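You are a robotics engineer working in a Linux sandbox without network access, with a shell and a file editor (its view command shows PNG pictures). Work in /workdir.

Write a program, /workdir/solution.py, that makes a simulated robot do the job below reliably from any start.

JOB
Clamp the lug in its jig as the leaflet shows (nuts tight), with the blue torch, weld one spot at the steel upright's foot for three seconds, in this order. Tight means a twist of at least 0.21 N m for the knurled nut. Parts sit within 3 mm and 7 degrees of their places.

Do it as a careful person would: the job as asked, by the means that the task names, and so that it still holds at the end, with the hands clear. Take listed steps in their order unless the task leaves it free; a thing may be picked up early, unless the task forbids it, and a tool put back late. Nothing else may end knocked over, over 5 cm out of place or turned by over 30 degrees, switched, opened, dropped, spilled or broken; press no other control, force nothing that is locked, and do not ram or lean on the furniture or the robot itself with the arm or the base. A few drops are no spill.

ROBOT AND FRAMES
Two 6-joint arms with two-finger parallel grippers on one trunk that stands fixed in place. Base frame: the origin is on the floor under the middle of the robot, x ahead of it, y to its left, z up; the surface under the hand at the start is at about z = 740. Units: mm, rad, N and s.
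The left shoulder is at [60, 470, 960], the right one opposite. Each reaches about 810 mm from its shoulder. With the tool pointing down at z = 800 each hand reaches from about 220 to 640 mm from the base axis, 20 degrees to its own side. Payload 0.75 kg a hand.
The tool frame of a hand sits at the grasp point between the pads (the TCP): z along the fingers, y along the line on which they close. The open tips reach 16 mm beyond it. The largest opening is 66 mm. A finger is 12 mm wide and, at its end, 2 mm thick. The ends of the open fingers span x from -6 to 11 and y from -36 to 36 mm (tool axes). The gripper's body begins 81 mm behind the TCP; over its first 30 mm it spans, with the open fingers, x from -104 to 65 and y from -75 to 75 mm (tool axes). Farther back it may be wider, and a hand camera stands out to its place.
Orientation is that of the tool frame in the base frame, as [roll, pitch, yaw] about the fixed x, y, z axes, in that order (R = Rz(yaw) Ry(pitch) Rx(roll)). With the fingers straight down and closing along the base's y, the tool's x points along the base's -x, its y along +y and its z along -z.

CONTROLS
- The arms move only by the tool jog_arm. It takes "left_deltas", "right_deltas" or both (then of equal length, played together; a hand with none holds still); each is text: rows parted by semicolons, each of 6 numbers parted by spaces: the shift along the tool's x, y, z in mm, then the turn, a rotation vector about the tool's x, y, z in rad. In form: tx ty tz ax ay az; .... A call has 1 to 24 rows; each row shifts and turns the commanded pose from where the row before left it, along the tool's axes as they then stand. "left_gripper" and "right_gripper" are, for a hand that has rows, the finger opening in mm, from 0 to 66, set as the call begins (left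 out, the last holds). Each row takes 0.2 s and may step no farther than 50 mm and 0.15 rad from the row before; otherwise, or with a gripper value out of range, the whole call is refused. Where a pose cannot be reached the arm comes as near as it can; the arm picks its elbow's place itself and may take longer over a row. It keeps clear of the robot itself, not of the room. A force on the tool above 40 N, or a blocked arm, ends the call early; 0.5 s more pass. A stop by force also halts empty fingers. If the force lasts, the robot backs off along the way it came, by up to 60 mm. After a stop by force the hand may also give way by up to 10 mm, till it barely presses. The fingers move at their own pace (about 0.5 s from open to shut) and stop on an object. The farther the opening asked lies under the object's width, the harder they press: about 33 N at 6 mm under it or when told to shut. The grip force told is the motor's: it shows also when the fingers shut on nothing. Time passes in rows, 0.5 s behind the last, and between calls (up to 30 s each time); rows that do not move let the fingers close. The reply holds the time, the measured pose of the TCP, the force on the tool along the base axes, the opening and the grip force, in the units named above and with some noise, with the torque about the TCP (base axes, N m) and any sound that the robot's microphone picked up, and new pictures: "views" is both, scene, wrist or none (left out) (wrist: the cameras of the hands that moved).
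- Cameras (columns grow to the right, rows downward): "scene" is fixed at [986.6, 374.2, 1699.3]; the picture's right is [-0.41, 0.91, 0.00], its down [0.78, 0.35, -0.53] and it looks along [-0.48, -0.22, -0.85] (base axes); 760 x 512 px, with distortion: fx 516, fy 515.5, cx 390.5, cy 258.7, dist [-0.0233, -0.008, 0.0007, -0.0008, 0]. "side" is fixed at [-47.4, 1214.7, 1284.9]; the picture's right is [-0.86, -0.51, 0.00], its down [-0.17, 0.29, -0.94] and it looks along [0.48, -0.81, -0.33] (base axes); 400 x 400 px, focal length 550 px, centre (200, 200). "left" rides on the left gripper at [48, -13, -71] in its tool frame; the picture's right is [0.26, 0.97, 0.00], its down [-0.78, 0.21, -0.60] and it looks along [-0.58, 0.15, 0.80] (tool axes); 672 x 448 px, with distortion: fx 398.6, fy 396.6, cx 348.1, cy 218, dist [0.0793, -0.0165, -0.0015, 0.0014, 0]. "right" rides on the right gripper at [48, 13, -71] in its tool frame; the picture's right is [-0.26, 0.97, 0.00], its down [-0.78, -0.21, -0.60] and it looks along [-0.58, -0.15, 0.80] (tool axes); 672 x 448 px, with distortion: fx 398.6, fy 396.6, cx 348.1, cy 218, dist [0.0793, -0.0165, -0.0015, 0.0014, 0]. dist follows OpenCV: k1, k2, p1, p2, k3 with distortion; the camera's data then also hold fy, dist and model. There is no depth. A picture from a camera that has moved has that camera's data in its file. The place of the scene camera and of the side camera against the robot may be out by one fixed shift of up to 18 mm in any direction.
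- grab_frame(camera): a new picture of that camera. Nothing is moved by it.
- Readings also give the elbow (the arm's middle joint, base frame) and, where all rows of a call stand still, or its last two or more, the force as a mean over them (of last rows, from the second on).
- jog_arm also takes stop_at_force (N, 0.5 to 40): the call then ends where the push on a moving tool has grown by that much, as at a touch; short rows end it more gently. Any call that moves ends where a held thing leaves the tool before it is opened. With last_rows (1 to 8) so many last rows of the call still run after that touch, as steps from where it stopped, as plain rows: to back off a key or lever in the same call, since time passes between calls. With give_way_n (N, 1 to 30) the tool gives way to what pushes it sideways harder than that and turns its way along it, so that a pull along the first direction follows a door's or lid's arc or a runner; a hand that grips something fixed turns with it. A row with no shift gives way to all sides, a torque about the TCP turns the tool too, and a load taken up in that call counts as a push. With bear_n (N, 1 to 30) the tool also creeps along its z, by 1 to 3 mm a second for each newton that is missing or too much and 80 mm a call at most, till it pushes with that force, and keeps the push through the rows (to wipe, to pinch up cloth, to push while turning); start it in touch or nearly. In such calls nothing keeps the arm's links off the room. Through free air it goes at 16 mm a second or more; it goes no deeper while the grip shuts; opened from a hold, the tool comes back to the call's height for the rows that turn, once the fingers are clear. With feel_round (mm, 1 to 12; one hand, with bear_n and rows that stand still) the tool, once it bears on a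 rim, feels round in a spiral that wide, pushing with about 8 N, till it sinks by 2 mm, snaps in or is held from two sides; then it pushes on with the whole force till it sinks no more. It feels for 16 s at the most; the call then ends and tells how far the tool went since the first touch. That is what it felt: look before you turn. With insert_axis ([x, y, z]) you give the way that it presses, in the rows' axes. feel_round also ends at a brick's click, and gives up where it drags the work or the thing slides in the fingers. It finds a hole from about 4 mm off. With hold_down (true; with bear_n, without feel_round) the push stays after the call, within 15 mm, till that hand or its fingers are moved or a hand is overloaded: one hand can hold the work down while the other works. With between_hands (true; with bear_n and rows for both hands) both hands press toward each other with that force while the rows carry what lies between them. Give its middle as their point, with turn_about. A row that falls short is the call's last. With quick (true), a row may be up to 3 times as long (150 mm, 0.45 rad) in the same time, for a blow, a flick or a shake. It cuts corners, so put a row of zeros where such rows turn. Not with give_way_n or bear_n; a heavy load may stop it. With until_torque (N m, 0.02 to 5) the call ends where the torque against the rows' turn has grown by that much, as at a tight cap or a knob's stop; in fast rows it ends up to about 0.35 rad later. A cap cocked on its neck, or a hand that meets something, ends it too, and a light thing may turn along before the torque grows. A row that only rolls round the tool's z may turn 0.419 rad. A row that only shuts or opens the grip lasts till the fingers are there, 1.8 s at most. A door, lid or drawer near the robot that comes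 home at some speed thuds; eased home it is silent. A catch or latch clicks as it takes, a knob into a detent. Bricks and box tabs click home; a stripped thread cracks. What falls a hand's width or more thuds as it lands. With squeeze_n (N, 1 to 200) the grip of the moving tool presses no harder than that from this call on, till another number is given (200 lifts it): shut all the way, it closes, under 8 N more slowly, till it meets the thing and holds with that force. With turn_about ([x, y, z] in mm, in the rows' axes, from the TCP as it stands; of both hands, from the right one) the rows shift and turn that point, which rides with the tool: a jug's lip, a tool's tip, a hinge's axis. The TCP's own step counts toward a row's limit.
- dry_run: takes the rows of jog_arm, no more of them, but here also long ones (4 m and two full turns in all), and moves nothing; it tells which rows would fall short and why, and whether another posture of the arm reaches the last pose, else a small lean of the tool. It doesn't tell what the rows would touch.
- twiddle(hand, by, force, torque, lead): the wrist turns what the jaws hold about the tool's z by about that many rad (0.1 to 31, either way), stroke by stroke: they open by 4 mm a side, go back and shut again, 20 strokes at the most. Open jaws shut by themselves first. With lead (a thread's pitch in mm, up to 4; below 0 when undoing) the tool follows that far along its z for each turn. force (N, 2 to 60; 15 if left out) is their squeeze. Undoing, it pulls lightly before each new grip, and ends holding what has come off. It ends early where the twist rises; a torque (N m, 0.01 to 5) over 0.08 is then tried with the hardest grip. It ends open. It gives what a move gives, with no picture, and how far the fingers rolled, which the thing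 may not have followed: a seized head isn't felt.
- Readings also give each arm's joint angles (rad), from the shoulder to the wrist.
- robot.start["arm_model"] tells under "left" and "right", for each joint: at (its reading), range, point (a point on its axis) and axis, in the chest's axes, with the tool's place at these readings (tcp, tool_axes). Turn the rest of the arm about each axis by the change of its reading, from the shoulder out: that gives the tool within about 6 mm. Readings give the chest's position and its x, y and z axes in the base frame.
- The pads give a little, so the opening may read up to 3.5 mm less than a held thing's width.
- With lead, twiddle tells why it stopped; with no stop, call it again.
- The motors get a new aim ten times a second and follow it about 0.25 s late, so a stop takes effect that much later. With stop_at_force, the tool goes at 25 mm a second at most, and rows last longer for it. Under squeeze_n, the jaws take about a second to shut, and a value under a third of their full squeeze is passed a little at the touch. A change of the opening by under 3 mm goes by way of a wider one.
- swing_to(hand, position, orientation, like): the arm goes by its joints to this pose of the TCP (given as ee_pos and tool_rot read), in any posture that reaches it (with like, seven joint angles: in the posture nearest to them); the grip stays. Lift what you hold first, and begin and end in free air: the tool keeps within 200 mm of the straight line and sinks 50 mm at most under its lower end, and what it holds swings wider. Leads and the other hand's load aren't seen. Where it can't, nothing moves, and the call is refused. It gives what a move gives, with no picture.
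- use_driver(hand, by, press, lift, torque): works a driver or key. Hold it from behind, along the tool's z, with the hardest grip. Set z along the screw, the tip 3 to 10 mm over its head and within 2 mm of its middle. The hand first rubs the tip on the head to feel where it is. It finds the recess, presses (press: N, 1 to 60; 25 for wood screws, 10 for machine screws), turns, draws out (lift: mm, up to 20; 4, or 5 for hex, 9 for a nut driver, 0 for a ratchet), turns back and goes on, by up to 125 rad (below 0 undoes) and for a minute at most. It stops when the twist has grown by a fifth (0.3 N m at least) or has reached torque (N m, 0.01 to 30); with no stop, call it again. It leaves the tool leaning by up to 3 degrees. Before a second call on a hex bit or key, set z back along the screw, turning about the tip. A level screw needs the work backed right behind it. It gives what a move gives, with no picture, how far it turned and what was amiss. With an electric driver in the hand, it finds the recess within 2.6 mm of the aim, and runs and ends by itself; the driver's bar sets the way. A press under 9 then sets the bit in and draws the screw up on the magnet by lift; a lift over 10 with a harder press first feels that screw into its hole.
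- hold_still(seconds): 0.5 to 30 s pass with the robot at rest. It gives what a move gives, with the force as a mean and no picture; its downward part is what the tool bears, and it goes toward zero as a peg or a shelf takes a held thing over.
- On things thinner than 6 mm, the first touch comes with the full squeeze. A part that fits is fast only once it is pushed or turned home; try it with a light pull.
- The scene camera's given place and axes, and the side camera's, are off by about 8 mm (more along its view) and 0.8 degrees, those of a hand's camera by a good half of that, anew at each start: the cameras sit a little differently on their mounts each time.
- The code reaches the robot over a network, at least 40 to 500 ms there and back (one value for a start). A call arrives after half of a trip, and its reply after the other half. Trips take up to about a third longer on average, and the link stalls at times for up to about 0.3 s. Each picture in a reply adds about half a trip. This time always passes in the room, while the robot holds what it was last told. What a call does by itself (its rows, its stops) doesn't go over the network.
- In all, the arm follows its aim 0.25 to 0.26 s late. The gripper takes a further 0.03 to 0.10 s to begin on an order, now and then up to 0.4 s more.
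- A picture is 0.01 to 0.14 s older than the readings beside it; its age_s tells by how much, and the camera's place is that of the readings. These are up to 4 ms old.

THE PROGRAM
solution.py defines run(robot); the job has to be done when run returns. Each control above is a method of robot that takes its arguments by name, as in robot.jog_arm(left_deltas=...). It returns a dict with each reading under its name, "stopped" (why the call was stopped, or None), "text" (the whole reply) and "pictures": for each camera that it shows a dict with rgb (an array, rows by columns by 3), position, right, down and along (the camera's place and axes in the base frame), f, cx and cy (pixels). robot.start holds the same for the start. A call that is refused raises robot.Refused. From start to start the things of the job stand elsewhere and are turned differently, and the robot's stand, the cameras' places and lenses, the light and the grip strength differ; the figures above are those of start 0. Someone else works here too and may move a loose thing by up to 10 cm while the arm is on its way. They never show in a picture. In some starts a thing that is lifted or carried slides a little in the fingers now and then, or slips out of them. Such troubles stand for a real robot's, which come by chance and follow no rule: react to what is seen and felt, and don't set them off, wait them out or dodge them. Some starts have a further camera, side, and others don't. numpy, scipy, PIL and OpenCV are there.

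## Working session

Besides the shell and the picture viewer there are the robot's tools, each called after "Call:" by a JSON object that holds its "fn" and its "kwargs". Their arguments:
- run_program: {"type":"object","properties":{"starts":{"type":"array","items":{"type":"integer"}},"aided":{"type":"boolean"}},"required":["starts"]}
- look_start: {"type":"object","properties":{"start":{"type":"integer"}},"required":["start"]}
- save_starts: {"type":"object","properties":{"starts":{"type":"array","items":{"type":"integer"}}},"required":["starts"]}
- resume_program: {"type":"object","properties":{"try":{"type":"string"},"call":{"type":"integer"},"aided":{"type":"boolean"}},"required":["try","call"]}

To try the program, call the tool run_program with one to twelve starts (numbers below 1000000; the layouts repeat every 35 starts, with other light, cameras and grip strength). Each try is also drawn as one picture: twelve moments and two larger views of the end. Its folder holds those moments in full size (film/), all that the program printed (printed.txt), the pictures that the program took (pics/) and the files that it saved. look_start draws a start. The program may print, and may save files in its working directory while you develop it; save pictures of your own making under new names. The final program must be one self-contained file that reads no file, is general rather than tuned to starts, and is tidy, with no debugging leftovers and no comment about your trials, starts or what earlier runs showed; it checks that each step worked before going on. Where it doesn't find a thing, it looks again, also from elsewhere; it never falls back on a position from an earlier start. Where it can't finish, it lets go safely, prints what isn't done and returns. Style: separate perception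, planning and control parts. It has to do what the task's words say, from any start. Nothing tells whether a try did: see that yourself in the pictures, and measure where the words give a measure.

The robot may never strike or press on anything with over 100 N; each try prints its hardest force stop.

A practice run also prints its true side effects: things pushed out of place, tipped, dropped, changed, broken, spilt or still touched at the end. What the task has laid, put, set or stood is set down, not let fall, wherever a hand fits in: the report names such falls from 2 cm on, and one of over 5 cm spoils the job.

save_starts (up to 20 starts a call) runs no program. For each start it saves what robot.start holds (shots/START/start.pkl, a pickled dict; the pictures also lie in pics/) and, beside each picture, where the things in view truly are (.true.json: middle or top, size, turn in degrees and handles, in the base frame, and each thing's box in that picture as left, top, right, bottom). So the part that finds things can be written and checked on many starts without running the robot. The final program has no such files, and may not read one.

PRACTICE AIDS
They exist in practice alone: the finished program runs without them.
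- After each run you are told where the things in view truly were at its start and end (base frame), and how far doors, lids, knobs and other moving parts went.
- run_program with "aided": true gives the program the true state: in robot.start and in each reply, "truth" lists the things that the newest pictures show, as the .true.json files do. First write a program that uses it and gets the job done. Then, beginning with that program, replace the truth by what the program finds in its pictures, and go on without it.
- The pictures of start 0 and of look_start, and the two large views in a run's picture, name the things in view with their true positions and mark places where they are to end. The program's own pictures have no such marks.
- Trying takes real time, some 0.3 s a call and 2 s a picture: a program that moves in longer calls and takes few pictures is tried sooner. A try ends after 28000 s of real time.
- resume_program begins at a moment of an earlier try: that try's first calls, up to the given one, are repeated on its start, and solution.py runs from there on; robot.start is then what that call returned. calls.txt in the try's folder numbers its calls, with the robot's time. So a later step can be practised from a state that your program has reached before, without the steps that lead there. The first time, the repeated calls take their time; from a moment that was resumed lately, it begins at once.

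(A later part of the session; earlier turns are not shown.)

```bash
cd /workdir; cat src/j_job.py
```

```text
# ======================================================================================
# Control: the job
# ======================================================================================

HARD = 200  # a squeeze that leaves the grip its whole strength
TIGHT = 0.21  # N m
WELD_SECONDS = 3.3  # with a margin for a gripper that begins late


class Job:
    def __init__(self, robot):
        self.arms = [Arm(robot, "left"), Arm(robot, "right")]
        self.bench = Bench()
        self.planner = Planner(self.bench, self.arms)
        self.at_work = None  # the thing that a hand last went for
        self.welded = False

    def other(self, arm):
        return self.arms[arm is self.arms[0]]

    def travel(self, arm, posture, **options):
        arm.swing(*self.planner.route(arm, posture), **options)

    def rest(self, arm):
        if np.abs(arm.wanted - rest_posture(arm))[:5].max() > 0.05:
            self.travel(arm, rest_posture(arm))

    def views(self, *arms):
        views = {arm: arm.view() for arm in arms}
        for arm, view in views.items():
            other = self.other(arm)
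            if apart(arm.tool, other.tool)[0] < 350:
                mask_hand(view, other.tool, other.gap, HAND_HULLS)
        return views

    def look_from(self, arm, posture):
        self.rest(self.other(arm))
        self.travel(arm, posture, opening=OPEN)
        return arm.view()

    # ---- Looking around

    def find_jig(self):
        """Put the world's origin under the jig."""
        for point, arm in itertools.product([(20, -20, 0), (20, -160, 0), (20, 120, 0), (120, 0, 0)], self.arms[::-1]):
            posture = self.planner.overlook(arm, np.array(point), 370)
            tool = None if posture is None else self.bench.find_jig(self.look_from(arm, posture))
            if tool is not None:
                offset = (arm.tool - tool)[:3, 3] * [1, 1, 0]
                for each in self.arms:
                    each.calibration.origin += offset
                return
        raise Trouble("the jig was not found")

    def calibrate(self, arm):
        for _ in range(10):
            self.bench.watch({arm: self.look_from(arm, self.planner.lesson(arm))}, [self.bench.jig])
            if len(arm.calibration.sightings) == 5:
                note("terms", np.degrees(arm.calibration.terms[:8]), arm.calibration.terms[8:], arm.mount[:3, 3])  #DBG
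                return
        raise Trouble(f"the {arm.hand} camera does not make out the jig")

    def examine(self, thing):
        """Look at a thing from three sides. Tells whether it is about where it was thought to be."""
        arm = self.arms[bool(thing.middle[1] + self.arms[0].calibration.origin[1] < 0)]
        views = [self.look_from(arm, posture) for posture in self.planner.around(arm, thing)]
        return bool(views) and self.bench.examine(views, thing)

    def search(self, sets, points, fallen=False):
        """Look down on points, one after the other, till each set of things is found."""
        self.bench.things, self.bench.surveyed = self.bench.besides(*sum(sets, [])), False
        for distance, (x, y) in itertools.product((250, 300) if fallen else (330, 260), points):
            arm = self.arms[bool(y < 0)]
            posture = self.planner.overlook(arm, np.array([x, y, 0]), distance)
            if posture is not None:
                view = self.look_from(arm, posture)
                for members in list(sets):
                    if self.bench.spot(view, members, fallen) and (not fallen or self.examine(members[0])):
                        self.bench.things += members
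                        sets.remove(members)
                if not sets:
                    return
        raise Trouble("not found: " + ", ".join(members[0].kind.name for members in sets))

    def survey(self):
        self.find_jig()
        for arm, side, kinds in ((self.arms[1], -1, (TORCH, NUT, NUT)), (self.arms[0], 1, (BOARD, CLAMP, CLAMP))):
            self.calibrate(arm)
            self.search([new_set(kind) for kind in kinds], sweep(side))
        self.bench.surveyed = True

    def find_again(self, thing):
        """Find out where a thing is now and how it lies, and where the board is if it stood on that."""
        company = [other for other in self.bench.set_of(thing) if other is not thing]
        if company and company[0].kind is BOARD:
            self.search([company], sweep_from(company[0].middle))
        thing.rest_at(thing.place)
        points = sweep_from(thing.middle)
        if not self.examine(thing):
            self.search([[thing]], points, fallen=True)
        self.bench.surveyed = True

    # ---- Taking and setting down

    def take(self, move):
        arm, thing, kind = move.arm, move.thing, move.thing.kind
        self.at_work, planned = thing, thing.place
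        view = self.look_from(arm, within_reach(arm, shift(z=30) @ backed(planned @ move.grasp, 70)))
        if not self.bench.locate(view, thing, 12) or apart(planned, thing.place)[1] > 25:
            raise Trouble(f"the {kind.name} has moved")
        arm.glide(backed(thing.place @ move.grasp, 35))
        if not self.bench.locate(arm.view(), thing, 4) or apart(planned, thing.place)[1] > 25:
            raise Trouble(f"the {kind.name} has moved")
        tool = thing.place @ move.grasp
        arm.glide(backed(tool, 22), pace=4, opening=opening_for(move.pinch) if move.pinch else OPEN)
        arm.settle(backed(tool, 16), 1.2)
        arm.glide(backed(tool, 3), pace=3)
        arm.settle(tool, 0.8)
        miss = to_step(inv(arm.tool @ pose(PAD)) @ tool @ pose(PAD))
        arm.grip(0, squeeze_n=HARD)
        note("gripped", arm.gap, deg(miss))  #DBG
        if not (0.8 * move.pinch.width - 2.5 < arm.gap < move.pinch.width + 2.5 if move.pinch else arm.gap > 8):
            raise Trouble(f"the fingers missed the {kind.name}")
        arm.held, arm.held_gap = thing, arm.gap
        arm.hold = pose(PAD) @ from_step(miss * [1, 0, 1, 0, 1, 0]) @ inv(move.grasp @ pose(PAD))
        arm.glide(shift(z=kind.entry + 16) @ tool, pace=3, free=False)

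    def sight(self, arms, anchors, learn=True):
        """Look at what the first arm holds. Gives the tool's pose on it, as that arm has to be told it here."""
        arm, thing, views = arms[0], arms[0].held, self.views(*arms)
        if not shown(self.bench.watch(views, anchors, learn=learn), thing, least=0.52):
            self.bench.refit_hold(views, arm)
            if not shown(self.bench.watch(views, anchors, learn=False), thing, least=0.4):
                raise Trouble(f"the {thing.kind.name} does not show in the fingers")
        seen = pose(thing.place[:3, 3], (arm.tool @ arm.hold)[:3, :3])
        return inv(seen) @ arm.tool

    def bring(self, move, above, aside=0.0, watched=False):
        """Carry what the arm holds to above its goal, and get the other arm to look on. Gives the arms that look."""
        arm, helper, kind = move.arm, self.other(move.arm), move.thing.kind
        tool = move.goal @ inv(arm.hold)
        self.travel(arm, within_reach(arm, shift(0, aside, above + 45) @ tool))
        arm.glide(shift(0, aside, above + 18) @ tool, pace=8)
        arm.glide(shift(0, aside, above) @ tool, pace=5)
        if watched:
            posture = self.planner.viewpoint(helper, arm, [tool, arm.tool, backed(tool, 35)], OPEN,
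                                             Thing(kind, Frame(shift(z=kind.entry) @ move.goal)), tool[:3, 1])
            if posture is not None:
                self.travel(helper, posture, opening=OPEN)
                return [arm, helper]
        return [arm]

    def sink(self, arms, anchors, goal, entry, depth):
        """Steer the held thing down by sight till it is at `depth` or gets no farther. Gives its offset then."""
        arm, waits, pressed, expected = arms[0], 0, 0.0, np.inf
        for _ in range(16):
            self.sight(arms, anchors, learn=False)
            offset = (arm.held.place - goal)[:3, 3]
            sideways, height = -offset[:2].clip(-3, 3), offset[2]
            pressed = max(0.0, pressed + height - expected) if height < entry + 1.5 else 0.0
            note("      SINK", deg(mismatch(goal, arm.held.place)), "pressed %.1f" % pressed, waits, "q1 %.3f" % arm.q[1])  #DBG
            if height < depth + 0.6 or pressed > 5:
                break
            if height > entry + 4:
                down = 0.7 * (height - entry - 1)
            elif height > entry - 1.5 and np.linalg.norm(sideways) > (0.5 + 0.1 * waits if entry else 3) and waits < 5:
                down, waits = 0.0, waits + 1
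            else:
                down = min(3.5 if height > entry - 2 else 7, height - depth + 1.5, 7.5 - pressed)
            arm.steer(0.8 * sideways, down)
            expected = height - down
        return offset

    def lower(self, arms, anchors, goal, entry=0.0, caught=2.5, depth=0.0, aside=0.0):
        """Bring the held thing down onto its goal, which meets it at `entry` and guides it from `caught` on."""
        arm = arms[0]
        for aim in np.vstack([np.zeros((2, 2)), circle(0, 0, 1.2, 4)]):
            for hover in (shift(0, 0.8 * aside, entry + 14), shift(0, 0.3 * aside, entry + 7)):
                tool = goal @ self.sight(arms, anchors)
                if clearance(shift(z=caught) @ tool, arm.gap, self.bench.besides(arm.held)) < -2:
                    raise Trouble(f"the {arm.held.kind.name} has slid too far in the fingers")
                arm.glide(hover @ tool, pace=3)
            x, y, z = self.sink(arms, anchors, shift(*aim) @ goal, entry, depth)
            if z < caught and np.hypot(x, y) < (1.9 if entry else 5):
                return
            lifts = [shift(-x, aside - y, max(z, entry) + height - z) for height in (10, 26)]
            arm.glide(shift(z=max(3, entry - z)) @ arm.tool, *(lifts @ arm.tool), pace=3, free=False)
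        raise Trouble(f"the {arm.held.kind.name} does not go down onto its place")

    def lay_down(self, move):
        """Set the held thing down on the table: by sight if it is held squarely."""
        arm, thing = move.arm, move.thing
        arms = self.bring(move, 25)
        if move.pinch:
            self.lower(arms, self.bench.fixed, move.goal)
        else:
            arm.glide(shift(z=-1) @ move.goal @ inv(arm.hold), pace=2, free=False)
        arm.let_go()
        thing.rest_at(move.goal)
        if not self.bench.locate(arm.view(), thing, 8, SURE):
            self.find_again(thing)

    def insert(self, move):
        """Put the held thing on its seat, let go, and see that it rests there."""
        arm, thing, kind = move.arm, move.thing, move.thing.kind
        arms = self.bring(move, kind.entry + 25, kind.aside, True)
        self.lower(arms, self.bench.fixed, move.goal, kind.entry, kind.caught, kind.depth, kind.aside)
        x, y, z = thing.place[:3, 3]
        if kind is NUT:
            self.rest(self.other(arm))
            self.start_thread(arm, shift(x, y, z))
            arms = [arm]
        arm.let_go()
        thing.rest_at(pose((x, y, z if kind is NUT else move.goal[2, 3]), move.goal[:3, :3]))
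        if not self.bench.confirm(self.views(*arms), thing, move.goal):
            raise Trouble(f"the {kind.name} does not rest on its seat")
        self.rest(self.other(arm))

    def install(self, kind, seat, whim):
        """Take one step toward having a part of this kind fixed on the seat. Tells whether it is."""
        for thing in self.bench.loose(kind):
            if thing.sits_on(seat):
                if kind is NUT:
                    checkpoint("on_stud", self)  #DBG
                    self.screw_down(thing, seat)
                self.bench.fix(thing, seat)
                return True
        move = self.planner.next_move(self.bench.loose(kind), seat, whim)
        note("MOVE", kind.name, move.arm.hand, "final" if move.final else six(move.goal), "%.1f" % move.cost, "pinch", move.pinch and kind.pinches.index(move.pinch), describe(move.thing.place @ move.grasp), "->", describe(move.goal @ move.grasp))  #DBG
        self.take(move)
        checkpoint("taken", self)  #DBG
        (self.insert if move.final else self.lay_down)(move)
        return False

    def inspect(self, whim):
        """Look again at the parts that merely stand in slots. They count as loose till they are installed anew."""
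        arm, parts = self.arms[0], [thing for thing in self.bench.things if thing.kind in (UPRIGHT, GUSSET)]
        self.bench.fixed = [thing for thing in self.bench.fixed if thing not in parts]
        views = {arm: self.look_from(arm, self.planner.front_view(arm, whim))}
        for thing in parts:
            if not self.bench.confirm(views, thing, thing.place):
                self.find_again(thing)
        return True

    # ---- The nuts

    def start_thread(self, arm, axis):
        """Turn a nut that has just been put on its stud as far as the hand gets."""
        tools = axis @ shift(z=-1.5) @ rz(-np.arange(0, 121, 6)) @ inv(axis) @ arm.tool
        room = clearance(tools, opening_for(NUT.pinches[0]), self.bench.besides(arm.held))
        good = (arm.calibration.margin(tools) > 0.04) & (room > 1)
        count = np.argmin(np.r_[True, good[1:], False])
        arm.follow([arm.calibration.joints(tool) for tool in tools[:count]], free=False)
        note("started", 6 * count, arm.gap, arm.force, arm.moment)  #DBG

    def nut_height(self, arm, nut):
        x, y, _ = nut.place[:3, 3]
        if not shown(self.bench.watch(self.views(arm), self.bench.fixed, nut), nut):
            raise Trouble("the nut does not show on its stud")
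        nut.rest_at(shift(x, y, nut.place[2, 3]))
        return nut.place[2, 3]

    @staticmethod
    def stroke(arm, nut, grasps, squeeze):
        """Take the hand round the nut and, open, back again. Gives the twist (N m) that it read at the far end."""
        opening = opening_for(NUT.pinches[0])
        arm.settle(nut.place @ grasps[0], 1.5)
        postures = [arm.calibration.joints(nut.place @ grasp) for grasp in grasps]
        if squeeze:
            arm.follow(postures[:1] * 3 + postures, free=False, opening=0, squeeze_n=squeeze)
        else:
            arm.follow(postures)
        twist, gap = (arm.moment + np.cross(arm.force, arm.tool[:3, :3] @ PAD) / 1000)[2], arm.gap
        note("stroke %s at %.2f twist %.2f gap %.1f" % (squeeze, nut.place[2, 3] - 40, twist, arm.gap), arm.force, "err", deg(mismatch(nut.place @ grasps[-1], arm.tool)), versus(nut))  #DBG
        arm.follow(postures[-1:] * 2 + postures[::-1], opening=opening)
        if gap < NUT.pinches[0].width - 6:
            raise Trouble("the fingers slipped off the nut")
        return twist

    def screw_down(self, nut, seat):
        """Run a nut down with long, light strokes, then tighten it with short, hard ones."""
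        self.at_work = nut
        nut.rest_at(shift(*seat[:2, 3], nut.place[2, 3]))
        arm, grasps = self.planner.strokes(nut)
        note("STROKES", arm.hand, len(grasps), describe(grasps[0]), describe(grasps[-1]))  #DBG
        self.rest(self.other(arm))
        self.travel(arm, within_reach(arm, shift(z=45) @ nut.place @ grasps[0]), opening=opening_for(NUT.pinches[0]))
        arm.glide(shift(z=22) @ nut.place @ grasps[0], pace=6)
        self.nut_height(arm, nut)
        arm.glide(nut.place @ grasps[0], pace=3)
        for _ in range(500 // len(grasps)):
            if self.nut_height(arm, nut) < seat[2, 3] + 0.5:
                break
            self.stroke(arm, nut, grasps, 12)
        checkpoint("run_down", self)  #DBG
        grasps = grasps[max(0, len(grasps) // 2 - 3):][:6]
        idle, firm = np.mean([self.stroke(arm, nut, grasps, 0) for _ in range(3)]), 0
        for _ in range(30):
            self.nut_height(arm, nut)  #DBG
            firm += self.stroke(arm, nut, grasps, HARD) - idle > TIGHT
            if firm == 6:
                arm.let_go()
                return
        raise Trouble("the nut does not get tight")

    # ---- The weld

    def aim(self, arms, goal):
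        """Bring the torch to its pose at the corner."""
        arm = arms[0]
        for mm in (12, 5, 1.5, 0, 0, 0):
            grasp = self.sight(arms, self.bench.fixed)
            note("nozzle", apply(arm.held.place, NOZZLE[:3, 3]) - CORNER)  #DBG
            if np.all(abs(mismatch(arm.held.place @ NOZZLE, goal @ NOZZLE)[:3]) < (4, 2, 2)):
                break
            arm.glide(shift(0, -mm, mm) @ goal @ grasp, pace=2)

    @staticmethod
    def squeeze_trigger(arm):
        """Hold the trigger down for the weld's time. The fingers shut and open equally late after their orders."""
        arm.grip(50, rows=1)
        before = arm.time
        arm.grip(50, rows=1)
        began, overhead = arm.time, min(arm.time - before - ROW, 1.2)
        try:
            arm.grip(0, rows=2, squeeze_n=HARD)
            down = "click" in arm.heard or -3 < arm.gap - TORCH.pinches[0].width < 3.5
            note("trigger", arm.time - began, arm.gap, arm.heard)  #DBG
            if down:
                arm.grip(0, rows=max(1, round((began + WELD_SECONDS - arm.time - overhead) / ROW)))
            note("held", arm.time - began)  #DBG
        finally:
            arm.grip(OPEN, rows=1)
        return down

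    def tack(self, move, squeeze):
        """Weld the spot: one hand holds the torch at the corner, and the other squeezes its trigger."""
        arm, other, torch = move.arm, self.other(move.arm), move.thing
        self.bring(move, 25, -25)
        self.travel(other, within_reach(other, backed(move.goal @ squeeze, 110)), opening=OPEN)
        try:
            self.aim([arm, other], move.goal)
            for distance in (45, 0):
                other.glide(backed(torch.place @ squeeze, distance), pace=6)
                self.sight([arm, other], self.bench.fixed)
            other.settle(torch.place @ squeeze, 1)
            note("nozzle", apply(arm.held.place, NOZZLE[:3, 3]) - CORNER)  #DBG
            checkpoint("aimed", self)  #DBG
            if abs(np.linalg.norm((torch.place @ NOZZLE)[:3, 3] - CORNER) - STANDOFF) > 5.5:
                raise Trouble("the nozzle is not at the corner")
            before = self.bench.glow(other.view())
            self.welded = self.squeeze_trigger(other)
            if not self.welded:
                raise Trouble("the trigger did not go down")
            after = self.bench.glow(other.view())
            note("glow", before, after)  #DBG
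            if after < before + 15:
                print("The trigger was held down at the corner, but no glowing bead was seen.")
            self.sight([arm, other], self.bench.fixed); note("nozzle", apply(arm.held.place, NOZZLE[:3, 3]) - CORNER)  #DBG
        finally:
            other.glide(backed(other.tool, 70), free=False)
            other.swing(within_reach(other, backed(other.tool, 40)))
            self.rest(other)
        arm.glide(shift(0, -20, 40) @ arm.tool)

    def hang_up(self, arm):
        """Put the torch back in its stand."""
        torch, (stand,) = arm.held, self.bench.loose(STAND)
        move = Move(0, arm, torch, goal=stand.place @ CRADLE)
        try:
            self.lower(self.bring(move, 45), [stand], move.goal)
        finally:
            if arm.held and apart(torch.place, move.goal)[0] < 60:
                arm.glide(shift(z=-2) @ move.goal @ inv(arm.hold), pace=2, free=False)
                arm.let_go()
        torch.rest_at(move.goal)
        if not self.bench.locate(arm.view(), torch, 5):
            raise Trouble("the torch does not rest in its stand")

    def weld(self, whim):
        """Take one step toward the spot being welded and the torch being back. Tells whether they are."""
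        (torch,), (stand,) = self.bench.loose(TORCH), self.bench.loose(STAND)
        if not self.welded:
            move, squeeze = self.planner.weld(torch, whim)
            note("WELD", round(move.cost, 2), six(move.goal), (move.goal @ NOZZLE)[:3, 2])  #DBG
            self.take(move)
            self.tack(move, squeeze)
        elif max(apart(torch.place, stand.place @ CRADLE)) < 20:
            return True
        else:
            move = self.planner.next_move([torch], stand.place @ CRADLE, whim)
            self.take(move)
        self.hang_up(move.arm)
        return False

    # ---- The whole

    def free_hands(self):
        """Get the empty hands clear of the things, and set down what a hand still holds."""
        for arm in sorted(self.arms, key=lambda arm: arm.held is not None):
            arm.anchor()
            if arm.held:
                arm.swing(within_reach(arm, shift(z=35) @ arm.tool), free=False)
                if arm.held.kind is TORCH:
                    self.hang_up(arm)
                else:
                    self.lay_down(self.planner.put_aside(arm, arm.held, inv(arm.hold)))
            elif arm.tool[2, 3] < TALLEST:
                arm.let_go()
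            self.rest(arm)

    def persist(self, step):
        """Repeat a step till it tells that it is done. After a trouble, clear up and look what is where."""
        self.at_work, troubles, upset = None, [], False
        for _ in range(24):
            try:
                if upset:
                    self.free_hands()
                    if self.at_work:
                        self.find_again(self.at_work)
                    self.at_work, upset = None, False
                    checkpoint("recovered", self)  #DBG
                if step(whim=0.3 * len(troubles)):
                    return
            except Trouble as trouble:
                note("TROUBLE", trouble); checkpoint("trouble", self)  #DBG
                troubles.append(str(trouble))
                upset = True
                if troubles.count(str(trouble)) > 4 or len(troubles) > 9:
                    raise
        raise Trouble("the attempts lead nowhere")

    def steps(self):
        """The job's steps in their order, each with its name."""
        fitting = [(f"tighten a {kind.name}" if kind is NUT else f"seat a {kind.name}",
                    functools.partial(self.install, kind, seat)) for kind, seat in LEAFLET]
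        refitting = [(f"re{name} if it has shifted", step) for name, step in fitting[-3:]]
        return fitting + [("look the parts over", self.inspect), *refitting,
                          ("weld the spot and put the torch back", self.weld)]
```

```bash
cd /workdir; cat src/h_arm.py; cat dbg/rec.py
```

```text
# ======================================================================================
# Control: one arm
# ======================================================================================

ROW = 0.2  # seconds


class Arm:
    """Moves an arm through true tool poses. It leads each joint by what weight and friction hold it back."""

    PLAY = np.array([3.5, 3, 2, 1.5, 1, 2]) / 1000
    MOST_PLAY = np.array([6, 15, 15, 1.5, 1, 2]) / 1000

    def __init__(self, robot, hand):
        self.robot, self.hand = robot, hand
        self.chain = Chain(robot.start["arm_model"][hand], robot.start["chest position"])
        self.calibration = Calibration(self.chain)
        self.held, self.hold, self.held_gap = None, None, 0.0  # the thing in the fingers, and its pose in the tool frame
        self._note(robot.start)
        self.mount = true_mount(robot.start["pictures"][hand], hand, self.gap)[0]
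        self.heading, self.trim, self.play = np.zeros(6), np.zeros(6), self.PLAY.copy()
        self.anchor()

    @property
    def tool(self):
        return self.calibration.tool(self.q)

    def _note(self, reply):
        position, angles, self.gap, self.force, self.moment = (
            np.array(reply[f"{self.hand}_{name}"]) for name in ("ee_pos", "tool_rot", "finger_gap", "force", "moment"))
        self.q = self.chain.joints(pose(position, Rotation.from_euler("xyz", angles).as_matrix()))
        self.time, self.heard, self.readings = reply["time"], reply.get("heard", ""), reply[f"{self.hand}_joint angles"]
        if self.held:
            self.held.rest_at(self.tool @ self.hold)

    def anchor(self):
        """Rows go on from the last commanded pose. A swing to where the arm stands makes that pose known."""
        self.command, self.wanted, self.heading, self.adrift = self.q.copy(), self.q.copy(), np.zeros(6), True
        command = self.q + self._lag(self.q)
        tool = self.chain.forward(command)
        with contextlib.suppress(self.robot.Refused):
            self._note(self.robot.swing_to(hand=self.hand, position=tool[:3, 3].tolist(), like=self.readings,
                                           orientation=Rotation.from_matrix(tool[:3, :3]).as_euler("xyz").tolist()))
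            self.command, self.adrift = command, False
        if self.adrift: note("ADRIFT")  #DBG

    def view(self):
        picture = self.robot.grab_frame(camera=self.hand)["pictures"][self.hand]
        self.q = self.chain.joints(camera_pose(picture) @ inv(told_mount(self.hand)))
        view = View(picture, Frame(self.tool), self.mount)
        mask_hand(view, self.tool, self.gap, FINGER_HULLS)
        return view

    def _jog(self, commands, opening=None, **options):
        """Send postures as rows; tells why the arm stopped short of the last, if it did."""
        path = [self.command]
        for command in commands:
            distance, angle = apart(*self.chain.forward(np.array([path[-1], command])))
            path += list(np.linspace(path[-1], command, 2 + int(max(distance / 44, angle / 7.5)))[1:])
        poses = self.chain.forward(np.array(path))
        rows = [" ".join(f"{v:.6f}" for v in to_step(inv(a) @ b)) for a, b in itertools.pairwise(poses)]
        if opening is not None:
            options[f"{self.hand}_gripper"] = float(np.clip(opening, 0, OPEN))
        stopped, self.command = None, path[-1]
        while rows and not stopped:
            reply = self.robot.jog_arm(**{f"{self.hand}_deltas": ";".join(rows[:24])}, **options)
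            self._note(reply)
            stopped, rows = reply["stopped"] or "short" in reply["text"] and "fell short", rows[24:]
            if self.heard: note("HEARD", self.heard)  #DBG
        if stopped:
            note("STOP", self.hand, reply["stopped"], [l for l in reply["text"].split("\n") if "short" in l])  #DBG
            self.anchor()
        if self.held and (self.gap < 0.4 * self.held_gap or "left the tool" in (stopped or "")):
            thing, self.held = self.held, None
            raise Trouble(f"the {thing.kind.name} slipped out of the fingers")
        return stopped

    def _lag(self, q):
        outward = np.array([np.cos(q[0]), np.sin(q[0]), 0])
        elbow = 0.017 * np.sin(q[1] + q[2]) + 0.004 * self.chain.forward(q)[:3, 2] @ outward
        sag = np.array([0, 0.013 * np.sin(q[1]) + 0.5 * elbow, elbow, 0, 0, 0])
        return self.trim - sag + self.heading * (self.play + 0.5 * np.abs(sag))

    def _learn(self, start, turned_at):
        """After a long move the miss tells of the joints' sag, after a short one also of their play."""
        miss = self.wanted - self.q
        miss *= 0.7 * (((self.q - turned_at) * self.heading > 0.002) | (miss * self.heading > 0))
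        stretch = 1 + np.cos(self.q[2])
        effect = np.array([[2 * stretch, stretch], [stretch, 1]])  # misses of shoulder and elbow that cancel count less
        miss[1:3] = np.linalg.solve(effect + 0.2 * np.eye(2), effect @ miss[1:3])
        if np.abs(self.wanted - start).max() > 0.1:
            self.trim, self.play = self.trim + miss, 0.8 * self.play + 0.2 * self.PLAY
        else:
            play = (self.play + self.heading * miss / 2).clip(0, self.MOST_PLAY)
            self.trim, self.play = self.trim + miss - self.heading * (play - self.play), play

    def follow(self, postures, free=True, start=None, **options):
        """Pass through postures. A move through free air also teaches how far the joints trail."""
        start = self.q if start is None else start
        commands, turned_at, furthest = [], start.copy(), start.copy()
        for q in postures:
            back = (np.abs(q - furthest) > 0.0012) & (np.sign(q - furthest) != self.heading)
            turned_at[back], self.heading[back] = furthest[back], np.sign(q - furthest)[back]
            furthest = np.where((q - furthest) * self.heading > 0, q, furthest)
            commands.append(q + self._lag(q))
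        self.wanted = postures[-1]
        stopped = self._jog(commands + commands[-1:], **options)
        if REC: REC.log[-1]["ctl"] = dict(hand=self.hand, free=free, held=self.held and self.held.kind.name, **{k: getattr(self, k).copy() for k in "q wanted command heading trim play".split()}, start=start)  #DBG
        if free:
            if stopped or apart(*self.chain.forward(np.array([self.q, self.wanted])))[0] > 25 + 25 * self.adrift:
                raise Trouble(f"the {self.hand} arm was held up")
            if self.adrift:
                self.anchor()
            else:
                self._learn(start, turned_at)
        return stopped

    def swing(self, *stops, **options):
        """Go through postures by the joints."""
        postures = []
        for start, end in itertools.pairwise([self.wanted, *stops]):
            poses = self.chain.forward(np.linspace(start, end, 9))
            way = np.sum([apart(a, b) for a, b in itertools.pairwise(poses)], 0)
            count = int(0.99 + max(*way / [36, 6.5], *np.abs(end - start) / 0.2))
            postures += list(np.linspace(start, end, count + 1)[1:])
        last_but_one = postures[-2] if len(postures) > 1 else self.wanted
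        self.follow(postures[:-1] + [0.7 * stops[-1] + 0.3 * last_but_one, stops[-1]], **options)

    def glide(self, *tools, pace=12.0, **options):
        """Go along straight lines through tool poses, `pace` mm a row."""
        postures, last = [], self.tool
        for tool in tools:
            if self.calibration.margin(tool) < -0.12:
                raise Trouble(f"a pose is out of the {self.hand} arm's reach")
            distance, angle = apart(last, tool)
            count = 1 + int(max(distance / pace, angle / 5))
            postures += [self.calibration.joints(nudged(last, mismatch(last, tool) * k / count))
                         for k in range(1, count + 1)]
            last = tool
        return self.follow(postures, **options)

    def steer(self, sideways, down=0.0):
        """A fine move on from the last one: the wrist, which has the least play, does the sideways part."""
        tool = self.calibration.tool(self.wanted)
        wrist = backed(tool, self.chain.links[2])[:3, 3]
        lever = apply(tool, PAD)[2] - wrist[2]
        swung = pose(wrist) @ from_step([0, 0, 0, -sideways[1] / lever, sideways[0] / lever, 0]) @ pose(-wrist) @ tool
        down = max(0.0, down + (swung - tool)[2, 3])
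        postures = [self.calibration.joints(shift(z=-mm) @ swung) for mm in np.linspace(0, down, 2 + int(down / 1.3))]
        self.follow(postures, free=False, start=self.wanted)

    def settle(self, tool, within):
        for leniency in (1, 1, 1.2, 1.5, 2, 2.5):
            if apart(self.tool @ pose(PAD), tool @ pose(PAD))[0] < within * leniency:
                break
            self.glide(tool, pace=1)

    def grip(self, opening, rows=2, **options):
        self._jog([self.command] * rows, opening, **options)

    def let_go(self):
        self.held = None
        self.grip(self.gap + 14)
        away = backed(self.tool, 35)
        self.glide(away if self.calibration.margin(away) > -0.1 else shift(z=15) @ self.tool, pace=5, free=False)
        self.grip(OPEN, rows=1)


import sys, pickle, time, base64, zlib, traceback
np.set_printoptions(precision=2, suppress=True, linewidth=170)
class Rec:
    def __init__(s, robot, n0=0):
        s.r = robot; s.log = []; s.start = robot.start; s.Refused = robot.Refused; s.n = n0; s.wait = 0; s.pics = 0; s.t0 = time.time(); s.add('start', {}, robot.start)
        global REC; REC = s
    def add(s, n, k, r):
        r = dict(r); r['pictures'] = {c: {a: b for a, b in p.items() if a != 'rgb'} for c, p in r.get('pictures', {}).items()}
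        s.pics += len(r['pictures'])
        s.log.append(dict(name=n, args=k, reply=r, n=s.n))
    def __getattr__(s, n):
        def f(**k):
            t = time.time(); r = getattr(s.r, n)(**k); s.wait += time.time() - t; s.n += 1; s.add(n, k, r); s.last = r
            return r
        return f
    def save(s):
        pickle.dump(s.log, open('log.pkl', 'wb'))
        print(f'calls {s.n} pics {s.pics} wait {s.wait:.0f} total {time.time()-s.t0:.0f}')
class _P(pickle.Pickler):
    def persistent_id(s, o):
        if isinstance(o, Rec): return 'REC'
        if isinstance(o, (Shape, type)):
            for k, v in globals().items():
                if v is o and (isinstance(o, Shape) or o.__module__ == Shape.__module__): return k
class _U(pickle.Unpickler):
    def persistent_load(s, k): return globals().get(k)
def checkpoint(name, state):
    _P(open(f'state_{REC.n:04d}_{name}.pkl', 'wb')).dump(state); print(f'== checkpoint {name} call {REC.n} t={time.time()-REC.t0:.0f}')
def restore(blob):
    import io
    return _U(io.BytesIO(zlib.decompress(base64.b64decode(blob)))).load()
def six(T):
    s = to_step(T); return np.r_[s[:3], np.degrees(s[3:])]
def deg(s): return np.r_[s[:3], np.degrees(s[3:])]
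def show(fit, label):
    if not REC: return
    for i, view in enumerate(fit.views):
        im = (255 * (view.rgb[:, :, ::-1] / 255.) ** 0.75).astype(np.uint8).copy()
        for t in fit.traces:
            if t.view is not view or not len(t.local): continue
            for p, f in zip(view.project(apply(t.body.frame.world, t.local)), t.match(1.0)[1]):
                x, y = int(round(p[0])), int(round(p[1]))
                if 0 <= x < im.shape[1] and 0 <= y < im.shape[0]: im[y, x] = (0, 255, 0) if f > 0.5 else (255, 0, 255)
        cv2.imwrite(f'v{REC.n:04d}{"abc"[i]}_{label}.png', im)
def truth(name):
    for e in REC.log[::-1]:
        out = [(t['centre'], t.get('yaw'), t.get('tilt')) for t in e['reply'].get('truth', []) if name in t['name']]
        if out: return out
REC = None; JIG_AT = None
QUIET = [0]
def note(*a):
    if QUIET[0]: return
    print(REC.n if REC else '', *[str(x).replace('  ', ' ').replace('  ', ' ') if isinstance(x, np.ndarray) else x for x in a])
def describe(T):
    return 'head %.0f lean %.0f camz %.1f' % (bearing(T[:3, 2]) if T[2, 2] > -.999 else bearing(-T[:3, 0]), np.degrees(np.arccos(np.clip(-T[2, 2], -1, 1))), T[2, 0])
def versus(thing):
    if not REC: return ''
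    tr = [t for e in REC.log[-2:] for t in e['reply'].get('truth', []) if t['name'].endswith(thing.kind.name)]
    if not tr or JIG_AT is None: return ''
    t = min(tr, key=lambda t: np.linalg.norm(np.array(t['centre']) - JIG_AT - thing.place[:3, 3]))
    return 'TRUE %s %s %s' % (np.array(t['centre']) - JIG_AT, t.get('yaw'), t.get('tilt'))
```

Call:
{"fn": "run_program", "kwargs": {"starts": [34,0,3,2,14,10,16,4], "aided": true}}

```text
start 34: the program ran to its end; ended at 503 s after 240 calls; force stops 0; side effects: none; picture: runs/021_start34/film.png
truly, at the start (base frame, mm): slotted plate middle [339.0, 407.0, 764.0], turned -89.0 degrees; steel upright middle [433.0, 469.0, 785.0], turned 1.0 degrees; gusset middle [435.0, 409.0, 771.0], turned -89.0 degrees; strap clamp middle [374.0, 238.0, 746.0], turned -45.0 degrees; gusset middle [436.0, 349.0, 771.0], turned -89.0 degrees; strap clamp middle [383.0, 158.0, 746.0], turned 111.0 degrees; knurled nut middle [366.0, -111.0, 749.0], turned 141.0 degrees; knurled nut middle [321.0, -212.0, 749.0], turned -9.0 degrees; blue torch middle [465.0, -261.0, 796.0], turned -90.0 degrees; blue torch trigger middle [465.0, -260.0, 835.0], slid to -0.0 (shut 0.0, open 5.0); slotted board middle [389.0, 408.0, 750.0], turned -89.0 degrees; leaflet middle [729.0, 332.0, 873.0], turned -102.0 degrees
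truly, at the end (base frame, mm): slotted plate middle [445.0, 20.0, 764.0], turned 0.0 degrees; steel upright middle [433.0, 469.0, 785.0], turned 1.0 degrees; gusset middle [435.0, 409.0, 771.0], turned -89.0 degrees; strap clamp middle [368.0, 20.0, 774.0], turned 180.0 degrees; gusset middle [436.0, 349.0, 771.0], turned -89.0 degrees; strap clamp middle [383.0, 158.0, 746.0], turned 111.0 degrees; knurled nut middle [366.0, -111.0, 749.0], turned 141.0 degrees; knurled nut middle [372.0, 20.0, 790.0], turned 39.0 degrees; blue torch middle [465.0, -261.0, 796.0], turned -90.0 degrees; blue torch trigger middle [465.0, -260.0, 835.0], slid to -0.0 (shut 0.0, open 5.0); blue torch hose middle [619.0, -411.0, 756.0]; slotted board middle [389.0, 408.0, 750.0], turned -89.0 degrees
truly, parts that move: blue torch trigger slides from 0 (shut) to 5 (open) mm: -0 at the start, -0 to -0 on the way, -0 at the end
 twist 0.12 gap 28.8 [ 6.8 -10.2 -0.2] err [ 1.12 -1.39 -0.12 0.05 -0. 0.45] TRUE [-73.   0.  50.] 63.0 0
240 watch left moved [-0.19 -0.14 -0.08 0.02 0.01 -0.01] ['0.84 248', '0.78 770', '0.55 187'] F [-1.2 0.7 0.4]
240     nut [-72.69 -0.41 40.04 -0.2 1.  0. ] slip [0. 0. 0. 0. 0. 0.] TRUE [-73.   0.  50.] 39.0 0
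== checkpoint run_down call 240 t=537
halted
calls 240 pics 86 wait 462 total 537

start 0: the program ran to its end; ended at 672 s after 339 calls; force stops 0; side effects: none; picture: runs/021_start0/film.png
truly, at the start (base frame, mm): slotted plate middle [460.0, 435.0, 764.0], turned -123.0 degrees; steel upright middle [572.0, 434.0, 785.0], turned -33.0 degrees; gusset middle [540.0, 383.0, 771.0], turned -123.0 degrees; strap clamp middle [386.0, 138.0, 746.0], turned -137.0 degrees; gusset middle [508.0, 333.0, 771.0], turned -123.0 degrees; strap clamp middle [567.0, 190.0, 746.0], turned 117.0 degrees; knurled nut middle [424.0, -169.0, 749.0], turned -5.0 degrees; knurled nut middle [399.0, -455.0, 749.0], turned -101.0 degrees; blue torch middle [515.0, -261.0, 796.0], turned -90.0 degrees; slotted board middle [502.0, 408.0, 750.0], turned -123.0 degrees; blue torch trigger middle [515.0, -260.0, 835.0], slid to -0.0 (shut 0.0, open 5.0)
truly, at the end (base frame, mm): slotted plate middle [495.0, 20.0, 764.0], turned 0.0 degrees; steel upright middle [572.0, 434.0, 785.0], turned -33.0 degrees; gusset middle [540.0, 383.0, 771.0], turned -123.0 degrees; strap clamp middle [573.0, 20.0, 774.0], turned 3.0 degrees; gusset middle [508.0, 333.0, 771.0], turned -123.0 degrees; strap clamp middle [567.0, 190.0, 746.0], turned 117.0 degrees; knurled nut middle [424.0, -169.0, 749.0], turned -5.0 degrees; knurled nut middle [568.0, 20.0, 790.0], turned -157.0 degrees; blue torch middle [515.0, -261.0, 796.0], turned -90.0 degrees; blue torch trigger middle [515.0, -260.0, 835.0], slid to -0.0 (shut 0.0, open 5.0); slotted board middle [502.0, 408.0, 750.0], turned -123.0 degrees; leaflet middle [806.0, 334.0, 873.0], turned -102.0 degrees;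 blue torch hose middle [669.0, -411.0, 756.0]
truly, parts that move: blue torch trigger slides from 0 (shut) to 5 (open) mm: -0 at the start, -0 to -0 on the way, -0 at the end; tack welder switch turns from 0 (shut) to 90 (open) degrees: 90 at the start, 90 to 90 on the way, 90 at the end
.02 twist 0.20 gap 28.9 [-15. 9.1 5. ] err [-1.44 -1.98 -2.53 0.61 0.26 1.28] TRUE [73.  0. 50.] -68.0 0
339 watch left moved [ 0.18 -0.28 -0.06 -0.03 0.01 -0.01] ['0.80 141', '0.62 515', '0.70 183'] F [-6.3 8.7 0.5]
339     nut [73.78 0.75 40.38 -0.25 0.66 0. ] slip [0. 0. 0. 0. 0. 0.] TRUE [73.  0. 50.] -157.0 0
== checkpoint run_down call 339 t=664
halted
calls 339 pics 107 wait 579 total 664

start 3: the program ran to its end; ended at 1272 s after 730 calls; force stops 0; side effects: none; picture: runs/021_start3/film.png
truly, at the start (base frame, mm): slotted plate middle [493.0, 375.0, 764.0], turned -82.0 degrees; steel upright middle [579.0, 447.0, 785.0], turned 8.0 degrees; gusset middle [588.0, 388.0, 771.0], turned -82.0 degrees; strap clamp middle [416.0, 175.0, 746.0], turned -29.0 degrees; gusset middle [596.0, 328.0, 771.0], turned -82.0 degrees; strap clamp middle [586.0, 111.0, 746.0], turned -24.0 degrees; knurled nut middle [351.0, -180.0, 749.0], turned 107.0 degrees; knurled nut middle [356.0, -412.0, 749.0], turned 103.0 degrees; blue torch middle [515.0, -311.0, 796.0], turned -90.0 degrees; blue torch trigger middle [515.0, -310.0, 835.0], slid to -0.0 (shut 0.0, open 5.0); slotted board middle [542.0, 382.0, 750.0], turned -82.0 degrees
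truly, at the end (base frame, mm): slotted plate middle [495.0, -30.0, 764.0], turned 0.0 degrees; steel upright middle [495.0, -36.0, 796.0], turned 0.0 degrees; gusset middle [470.0, -18.0, 782.0], turned 0.0 degrees; strap clamp middle [416.0, 175.0, 746.0], turned -29.0 degrees; gusset middle [521.0, -18.0, 782.0], turned 0.0 degrees; strap clamp middle [586.0, 111.0, 746.0], turned -24.0 degrees; knurled nut middle [351.0, -180.0, 749.0], turned 107.0 degrees; knurled nut middle [356.0, -412.0, 749.0], turned 103.0 degrees; blue torch middle [516.0, -310.0, 796.0], turned -90.0 degrees; blue torch trigger middle [516.0, -309.0, 835.0], slid to -0.0 (shut 0.0, open 5.0); blue torch hose middle [671.0, -459.0, 756.0]; slotted board middle [541.0, 382.0, 750.0], turned -82.0 degrees; tack welder switch middle [869.0, -450.0, 851.0], turned to 90.0 degrees (shut 0.0, open 90.0)
truly, parts that move: blue torch trigger slides from 0 (shut) to 5 (open) mm: -0 at the start, -0 to 5 on the way, -0 at the end; tack welder switch turns from 0 (shut) to 90 (open) degrees: 90 at the start, 90 to 90 on the way, 90 at the end
-280.61 76.93 0.91 0.32 90.02] slip [-0. -0.01 -0.18 0.45 -0.14 0.1 ] TRUE [  21. -280.   56.] -90.0 0
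725       SINK [ 0.75 0.02 0.68 0.41 0.91 -0.01] pressed 7.1 0 q1 0.758
730 locate torch [ 20.87 -279.98 76.64 0.31 0.13 89.85] moved [-0.27 0.65 0.39 0.14 0.41 -0.18] 0.81 215 0.81 215 TRUE [  21. -280.   56.] -90.0 0
== checkpoint step12 call 730 t=1448
calls 730 pics 246 wait 1246 total 1448

start 2: the program ran to its end; ended at 1017 s after 536 calls; force stops 1, the hardest at 43 N; side effects: none; picture: runs/021_start2/film.png
truly, at the start (base frame, mm): slotted plate middle [530.0, 316.0, 764.0], turned -82.0 degrees; steel upright middle [615.0, 389.0, 785.0], turned 8.0 degrees; gusset middle [624.0, 329.0, 771.0], turned -82.0 degrees; strap clamp middle [574.0, 165.0, 746.0], turned -158.0 degrees; gusset middle [633.0, 270.0, 771.0], turned -82.0 degrees; strap clamp middle [489.0, 80.0, 746.0], turned 160.0 degrees; knurled nut middle [344.0, -206.0, 749.0], turned 81.0 degrees; knurled nut middle [298.0, -400.0, 749.0], turned 177.0 degrees; blue torch middle [465.0, -361.0, 796.0], turned -90.0 degrees; blue torch trigger middle [465.0, -360.0, 835.0], slid to -0.0 (shut 0.0, open 5.0)
truly, at the end (base frame, mm): slotted plate middle [445.0, -80.0, 764.0], turned 0.0 degrees; steel upright middle [446.0, -86.0, 796.0], turned 179.0 degrees; gusset middle [421.0, -67.0, 782.0], turned 0.0 degrees; strap clamp middle [574.0, 165.0, 746.0], turned -158.0 degrees; gusset middle [471.0, -67.0, 782.0], turned 0.0 degrees; strap clamp middle [489.0, 80.0, 746.0], turned 160.0 degrees; knurled nut middle [344.0, -206.0, 749.0], turned 81.0 degrees; knurled nut middle [298.0, -400.0, 749.0], turned 177.0 degrees; blue torch middle [465.0, -363.0, 796.0], turned -90.0 degrees; blue torch trigger middle [465.0, -362.0, 835.0], slid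 to -0.0 (shut 0.0, open 5.0); blue torch hose middle [618.0, -512.0, 756.0]; tack welder switch middle [819.0, -500.0, 851.0], turned to 90.0 degrees (shut 0.0, open 90.0); slotted board middle [579.0, 323.0, 750.0], turned -82.0 degrees
truly, parts that move: blue torch trigger slides from 0 (shut) to 5 (open) mm: -0 at the start, -0 to 5 on the way, -0 at the end; tack welder switch turns from 0 (shut) to 90 (open) degrees: 90 at the start, 90 to 90 on the way, 90 at the end
73 -1.39 -0.49 89.42] slip [ 0.07 0.02 -0.02 -0.04 -0.02 -0.01] TRUE [  20. -283.   57.] -90.0 1
531       SINK [ 0.34 0.61 -0.53 -0.73 -0.56 -0.23] pressed 1.0 0 q1 0.596
536 locate torch [ 19.38 -283.44 77.43 -0.51 -0.46 89.42] moved [ 0.22 -2.26 0.17 -0.18 0.02 -0.23] 0.83 275 0.83 275 TRUE [  20. -283.   56.] -90.0 0
== checkpoint step12 call 536 t=1135
calls 536 pics 193 wait 983 total 1135

start 14: the program ran to its end; ended at 587 s after 369 calls; force stops 0; side effects: none; picture: runs/021_start14/film.png
truly, at the start (base frame, mm): slotted plate middle [446.0, 432.0, 764.0], turned -109.0 degrees; steel upright middle [555.0, 457.0, 785.0], turned -19.0 degrees; gusset middle [536.0, 401.0, 771.0], turned -109.0 degrees; strap clamp middle [463.0, 240.0, 746.0], turned -41.0 degrees; gusset middle [517.0, 344.0, 771.0], turned -109.0 degrees; strap clamp middle [492.0, 136.0, 746.0], turned 154.0 degrees; knurled nut middle [450.0, -121.0, 749.0], turned -2.0 degrees; knurled nut middle [453.0, -272.0, 749.0], turned 162.0 degrees; blue torch middle [565.0, -261.0, 796.0], turned -90.0 degrees; slotted board middle [493.0, 416.0, 750.0], turned -109.0 degrees; blue torch trigger middle [565.0, -260.0, 835.0], slid to -0.0 (shut 0.0, open 5.0)
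truly, at the end (base frame, mm): slotted plate middle [545.0, 20.0, 764.0], turned 0.0 degrees; steel upright middle [545.0, 13.0, 796.0], turned 0.0 degrees; gusset middle [520.0, 32.0, 782.0], turned 1.0 degrees; strap clamp middle [463.0, 240.0, 746.0], turned -41.0 degrees; gusset middle [570.0, 32.0, 782.0], turned 0.0 degrees; strap clamp middle [492.0, 136.0, 746.0], turned 154.0 degrees; knurled nut middle [450.0, -121.0, 749.0], turned -2.0 degrees; knurled nut middle [453.0, -272.0, 749.0], turned 162.0 degrees; blue torch middle [566.0, -266.0, 796.0], turned -90.0 degrees; blue torch trigger middle [566.0, -265.0, 835.0], slid to -0.0 (shut 0.0, open 5.0); blue torch hose middle [714.0, -416.0, 756.0]; slotted board middle [492.0, 416.0, 750.0], turned -109.0 degrees; tack welder switch middle [919.0, -400.0, 851.0], turned to 90.0 degrees (shut 0.0, open 90.0)
truly, parts that move: blue torch trigger slides from 0 (shut) to 5 (open) mm: -0 at the start, -0 to 5.1 on the way, -0 at the end; tack welder switch turns from 0 (shut) to 90 (open) degrees: 90 at the start, 90 to 90 on the way, 90 at the end
.64 78.28 -2.16 -2.12 89.03] slip [-0.03 0.01 -0.02 0.32 -0.16 -0.17] TRUE [  19. -288.   56.] -90.0 0
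364       SINK [ 0.02 0.56 0.02 0.3 -2.39 -0.63] pressed 1.5 0 q1 0.893
369 locate torch [ 21.2 -286.83 78.49 -0.47 -0.29 89.44] moved [ 0.17 -5.63 0.23 0.22 -0.13 -0.24] 0.89 145 0.89 145 TRUE [  21. -286.   56.] -90.0 0
== checkpoint step12 call 369 t=743
calls 369 pics 156 wait 613 total 743

start 10: the program ran to its end; ended at 790 s after 295 calls; force stops 0; side effects: none; picture: runs/021_start10/film.png
truly, at the start (base frame, mm): slotted plate middle [511.0, 381.0, 764.0], turned -117.0 degrees; steel upright middle [623.0, 391.0, 785.0], turned -27.0 degrees; gusset middle [597.0, 337.0, 771.0], turned -117.0 degrees; strap clamp middle [490.0, 146.0, 746.0], turned -47.0 degrees; gusset middle [569.0, 284.0, 771.0], turned -117.0 degrees; strap clamp middle [656.0, 155.0, 746.0], turned 14.0 degrees; knurled nut middle [343.0, -355.0, 749.0], turned 151.0 degrees; knurled nut middle [357.0, -493.0, 749.0], turned -8.0 degrees; blue torch middle [515.0, -311.0, 796.0], turned -90.0 degrees; blue torch trigger middle [515.0, -310.0, 835.0], slid to -0.0 (shut 0.0, open 5.0); slotted board middle [556.0, 359.0, 750.0], turned -117.0 degrees
truly, at the end (base frame, mm): slotted plate middle [495.0, -30.0, 764.0], turned 0.0 degrees; steel upright middle [499.0, -223.0, 743.0], turned 34.0 degrees; gusset middle [597.0, 338.0, 771.0], turned -117.0 degrees; strap clamp middle [490.0, 146.0, 746.0], turned -47.0 degrees; gusset middle [569.0, 284.0, 771.0], turned -117.0 degrees; strap clamp middle [656.0, 155.0, 746.0], turned 14.0 degrees; knurled nut middle [343.0, -355.0, 749.0], turned 151.0 degrees; knurled nut middle [357.0, -493.0, 749.0], turned -8.0 degrees; blue torch middle [515.0, -311.0, 796.0], turned -90.0 degrees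; blue torch trigger middle [515.0, -310.0, 835.0], slid to -0.0 (shut 0.0, open 5.0); blue torch hose middle [669.0, -461.0, 756.0]; slotted board middle [556.0, 359.0, 750.0], turned -117.0 degrees
truly, parts that move: blue torch trigger slides from 0 (shut) to 5 (open) mm: -0 at the start, -0 to -0 on the way, -0 at the end; tack welder switch turns from 0 (shut) to 90 (open) degrees: 90 at the start, 90 to 90 on the way, 90 at the end
~^^^^^^
  File "solution.py", line 2068, in persist
    if step(whim=0.3 * len(troubles)):
       ~~~~^^^^^^^^^^^^^^^^^^^^^^^^^^
  File "solution.py", line 1875, in install
    self.take(move)
    ~~~~~~~~~^^^^^^
  File "solution.py", line 1768, in take
    raise Trouble(f"the fingers missed the {kind.name}")
<run_path>.Trouble: the fingers missed the upright
calls 295 pics 91 wait 585 total 750

start 16: the program ran to its end; ended at 972 s after 529 calls; force stops 0; side effects: none; picture: runs/021_start16/film.png
truly, at the start (base frame, mm): slotted plate middle [473.0, 332.0, 764.0], turned -84.0 degrees; steel upright middle [560.0, 402.0, 785.0], turned 6.0 degrees; gusset middle [568.0, 343.0, 771.0], turned -84.0 degrees; strap clamp middle [415.0, 59.0, 746.0], turned 67.0 degrees; gusset middle [575.0, 283.0, 771.0], turned -84.0 degrees; strap clamp middle [595.0, 38.0, 746.0], turned -170.0 degrees; knurled nut middle [371.0, -264.0, 749.0], turned -76.0 degrees; knurled nut middle [369.0, -411.0, 749.0], turned -38.0 degrees; blue torch middle [465.0, -360.0, 796.0], turned -90.0 degrees; blue torch trigger middle [465.0, -360.0, 835.0], slid to -0.0 (shut 0.0, open 5.0); slotted board middle [522.0, 337.0, 750.0], turned -84.0 degrees
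truly, at the end (base frame, mm): slotted plate middle [445.0, -80.0, 764.0], turned 0.0 degrees; steel upright middle [445.0, -85.0, 796.0], turned 180.0 degrees; gusset middle [470.0, -67.0, 782.0], turned 0.0 degrees; strap clamp middle [415.0, 59.0, 746.0], turned 67.0 degrees; gusset middle [420.0, -66.0, 782.0], turned 0.0 degrees; strap clamp middle [595.0, 38.0, 746.0], turned -170.0 degrees; knurled nut middle [371.0, -264.0, 749.0], turned -76.0 degrees; knurled nut middle [369.0, -411.0, 749.0], turned -38.0 degrees; blue torch middle [466.0, -384.0, 793.0], turned -91.0 degrees; blue torch trigger middle [466.0, -382.0, 832.0], slid to -0.0 (shut 0.0, open 5.0); blue torch hose middle [621.0, -517.0, 757.0]; slotted board middle [522.0, 339.0, 750.0], turned -83.0 degrees; tack welder switch middle [819.0, -500.0, 851.0], turned to 90.0 degrees (shut 0.0, open 90.0)
truly, parts that move: blue torch trigger slides from 0 (shut) to 5 (open) mm: -0 at the start, -0 to 5.1 on the way, -0 at the end; tack welder switch turns from 0 (shut) to 90 (open) degrees: 90 at the start, 90 to 90 on the way, 90 at the end
9 74.6 -1.9  1.32 89.85] slip [-0.57 0.07 0.76 -0.01 0.04 0.06] TRUE [  21. -304.   55.] -90.0 2
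524       SINK [ 0.06 1.17 -2.25 -1.99 0.03 -0.05] pressed 0.0 0 q1 0.778
529 locate torch [ 20.92 -278.73 76.19 -0.63 -0.26 89.02] moved [ 2.12 2.23 -0.66 -0.17 -0.17 -0.88] 0.64 107 0.64 107 TRUE [  21. -304.   53.] -91.0 3
== checkpoint step12 call 529 t=1112
calls 529 pics 209 wait 952 total 1112

start 4: the program ran to its end; ended at 874 s after 456 calls; force stops 6, the hardest at 40 N; side effects: none; picture: runs/021_start4/film.png
truly, at the start (base frame, mm): slotted plate middle [442.0, 354.0, 764.0], turned -78.0 degrees; steel upright middle [523.0, 433.0, 785.0], turned 12.0 degrees; gusset middle [536.0, 374.0, 771.0], turned -78.0 degrees; strap clamp middle [565.0, 139.0, 746.0], turned -129.0 degrees; gusset middle [549.0, 316.0, 771.0], turned -78.0 degrees; strap clamp middle [651.0, 71.0, 746.0], turned -133.0 degrees; knurled nut middle [346.0, -262.0, 749.0], turned -117.0 degrees; knurled nut middle [421.0, -440.0, 749.0], turned 150.0 degrees; blue torch middle [515.0, -310.0, 796.0], turned -90.0 degrees; blue torch trigger middle [515.0, -310.0, 835.0], slid to -0.0 (shut 0.0, open 5.0); slotted board middle [491.0, 365.0, 750.0], turned -78.0 degrees
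truly, at the end (base frame, mm): slotted plate middle [495.0, -30.0, 764.0], turned 0.0 degrees; steel upright middle [495.0, -35.0, 796.0], turned 0.0 degrees; gusset middle [470.0, -17.0, 782.0], turned 0.0 degrees; strap clamp middle [565.0, 139.0, 746.0], turned -129.0 degrees; gusset middle [520.0, -17.0, 782.0], turned 0.0 degrees; strap clamp middle [651.0, 71.0, 746.0], turned -133.0 degrees; knurled nut middle [346.0, -262.0, 749.0], turned -117.0 degrees; knurled nut middle [421.0, -440.0, 749.0], turned 150.0 degrees; blue torch middle [516.0, -316.0, 796.0], turned -90.0 degrees; blue torch trigger middle [516.0, -316.0, 835.0], slid to -0.0 (shut 0.0, open 5.0); blue torch hose middle [670.0, -462.0, 756.0]; slotted board middle [491.0, 365.0, 750.0], turned -78.0 degrees; tack welder switch middle [869.0, -450.0, 851.0], turned to 90.0 degrees (shut 0.0, open 90.0)
truly, parts that move: blue torch trigger slides from 0 (shut) to 5 (open) mm: -0 at the start, -0 to 5.1 on the way, -0 at the end; tack welder switch turns from 0 (shut) to 90 (open) degrees: 90 at the start, 90 to 90 on the way, 90 at the end
279.94 77.04 -0.2 -0.84 89.49] slip [-0.4 0.08 0.41 0.01 0.18 0.07] TRUE [  20. -287.   56.] -90.0 1
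451       SINK [-0.19 0.71 0.25 0.2 -0.71 -0.43] pressed 3.3 0 q1 0.824
456 locate torch [ 19.84 -280.88 76.48 0.29 -0.44 89.6 ] moved [ 0.51 -0.23 -0.3 0.26 -0.14 -0.32] 0.76 134 0.76 134 TRUE [  21. -286.   56.] -90.0 0
== checkpoint step12 call 456 t=1059
calls 456 pics 184 wait 915 total 1059
```

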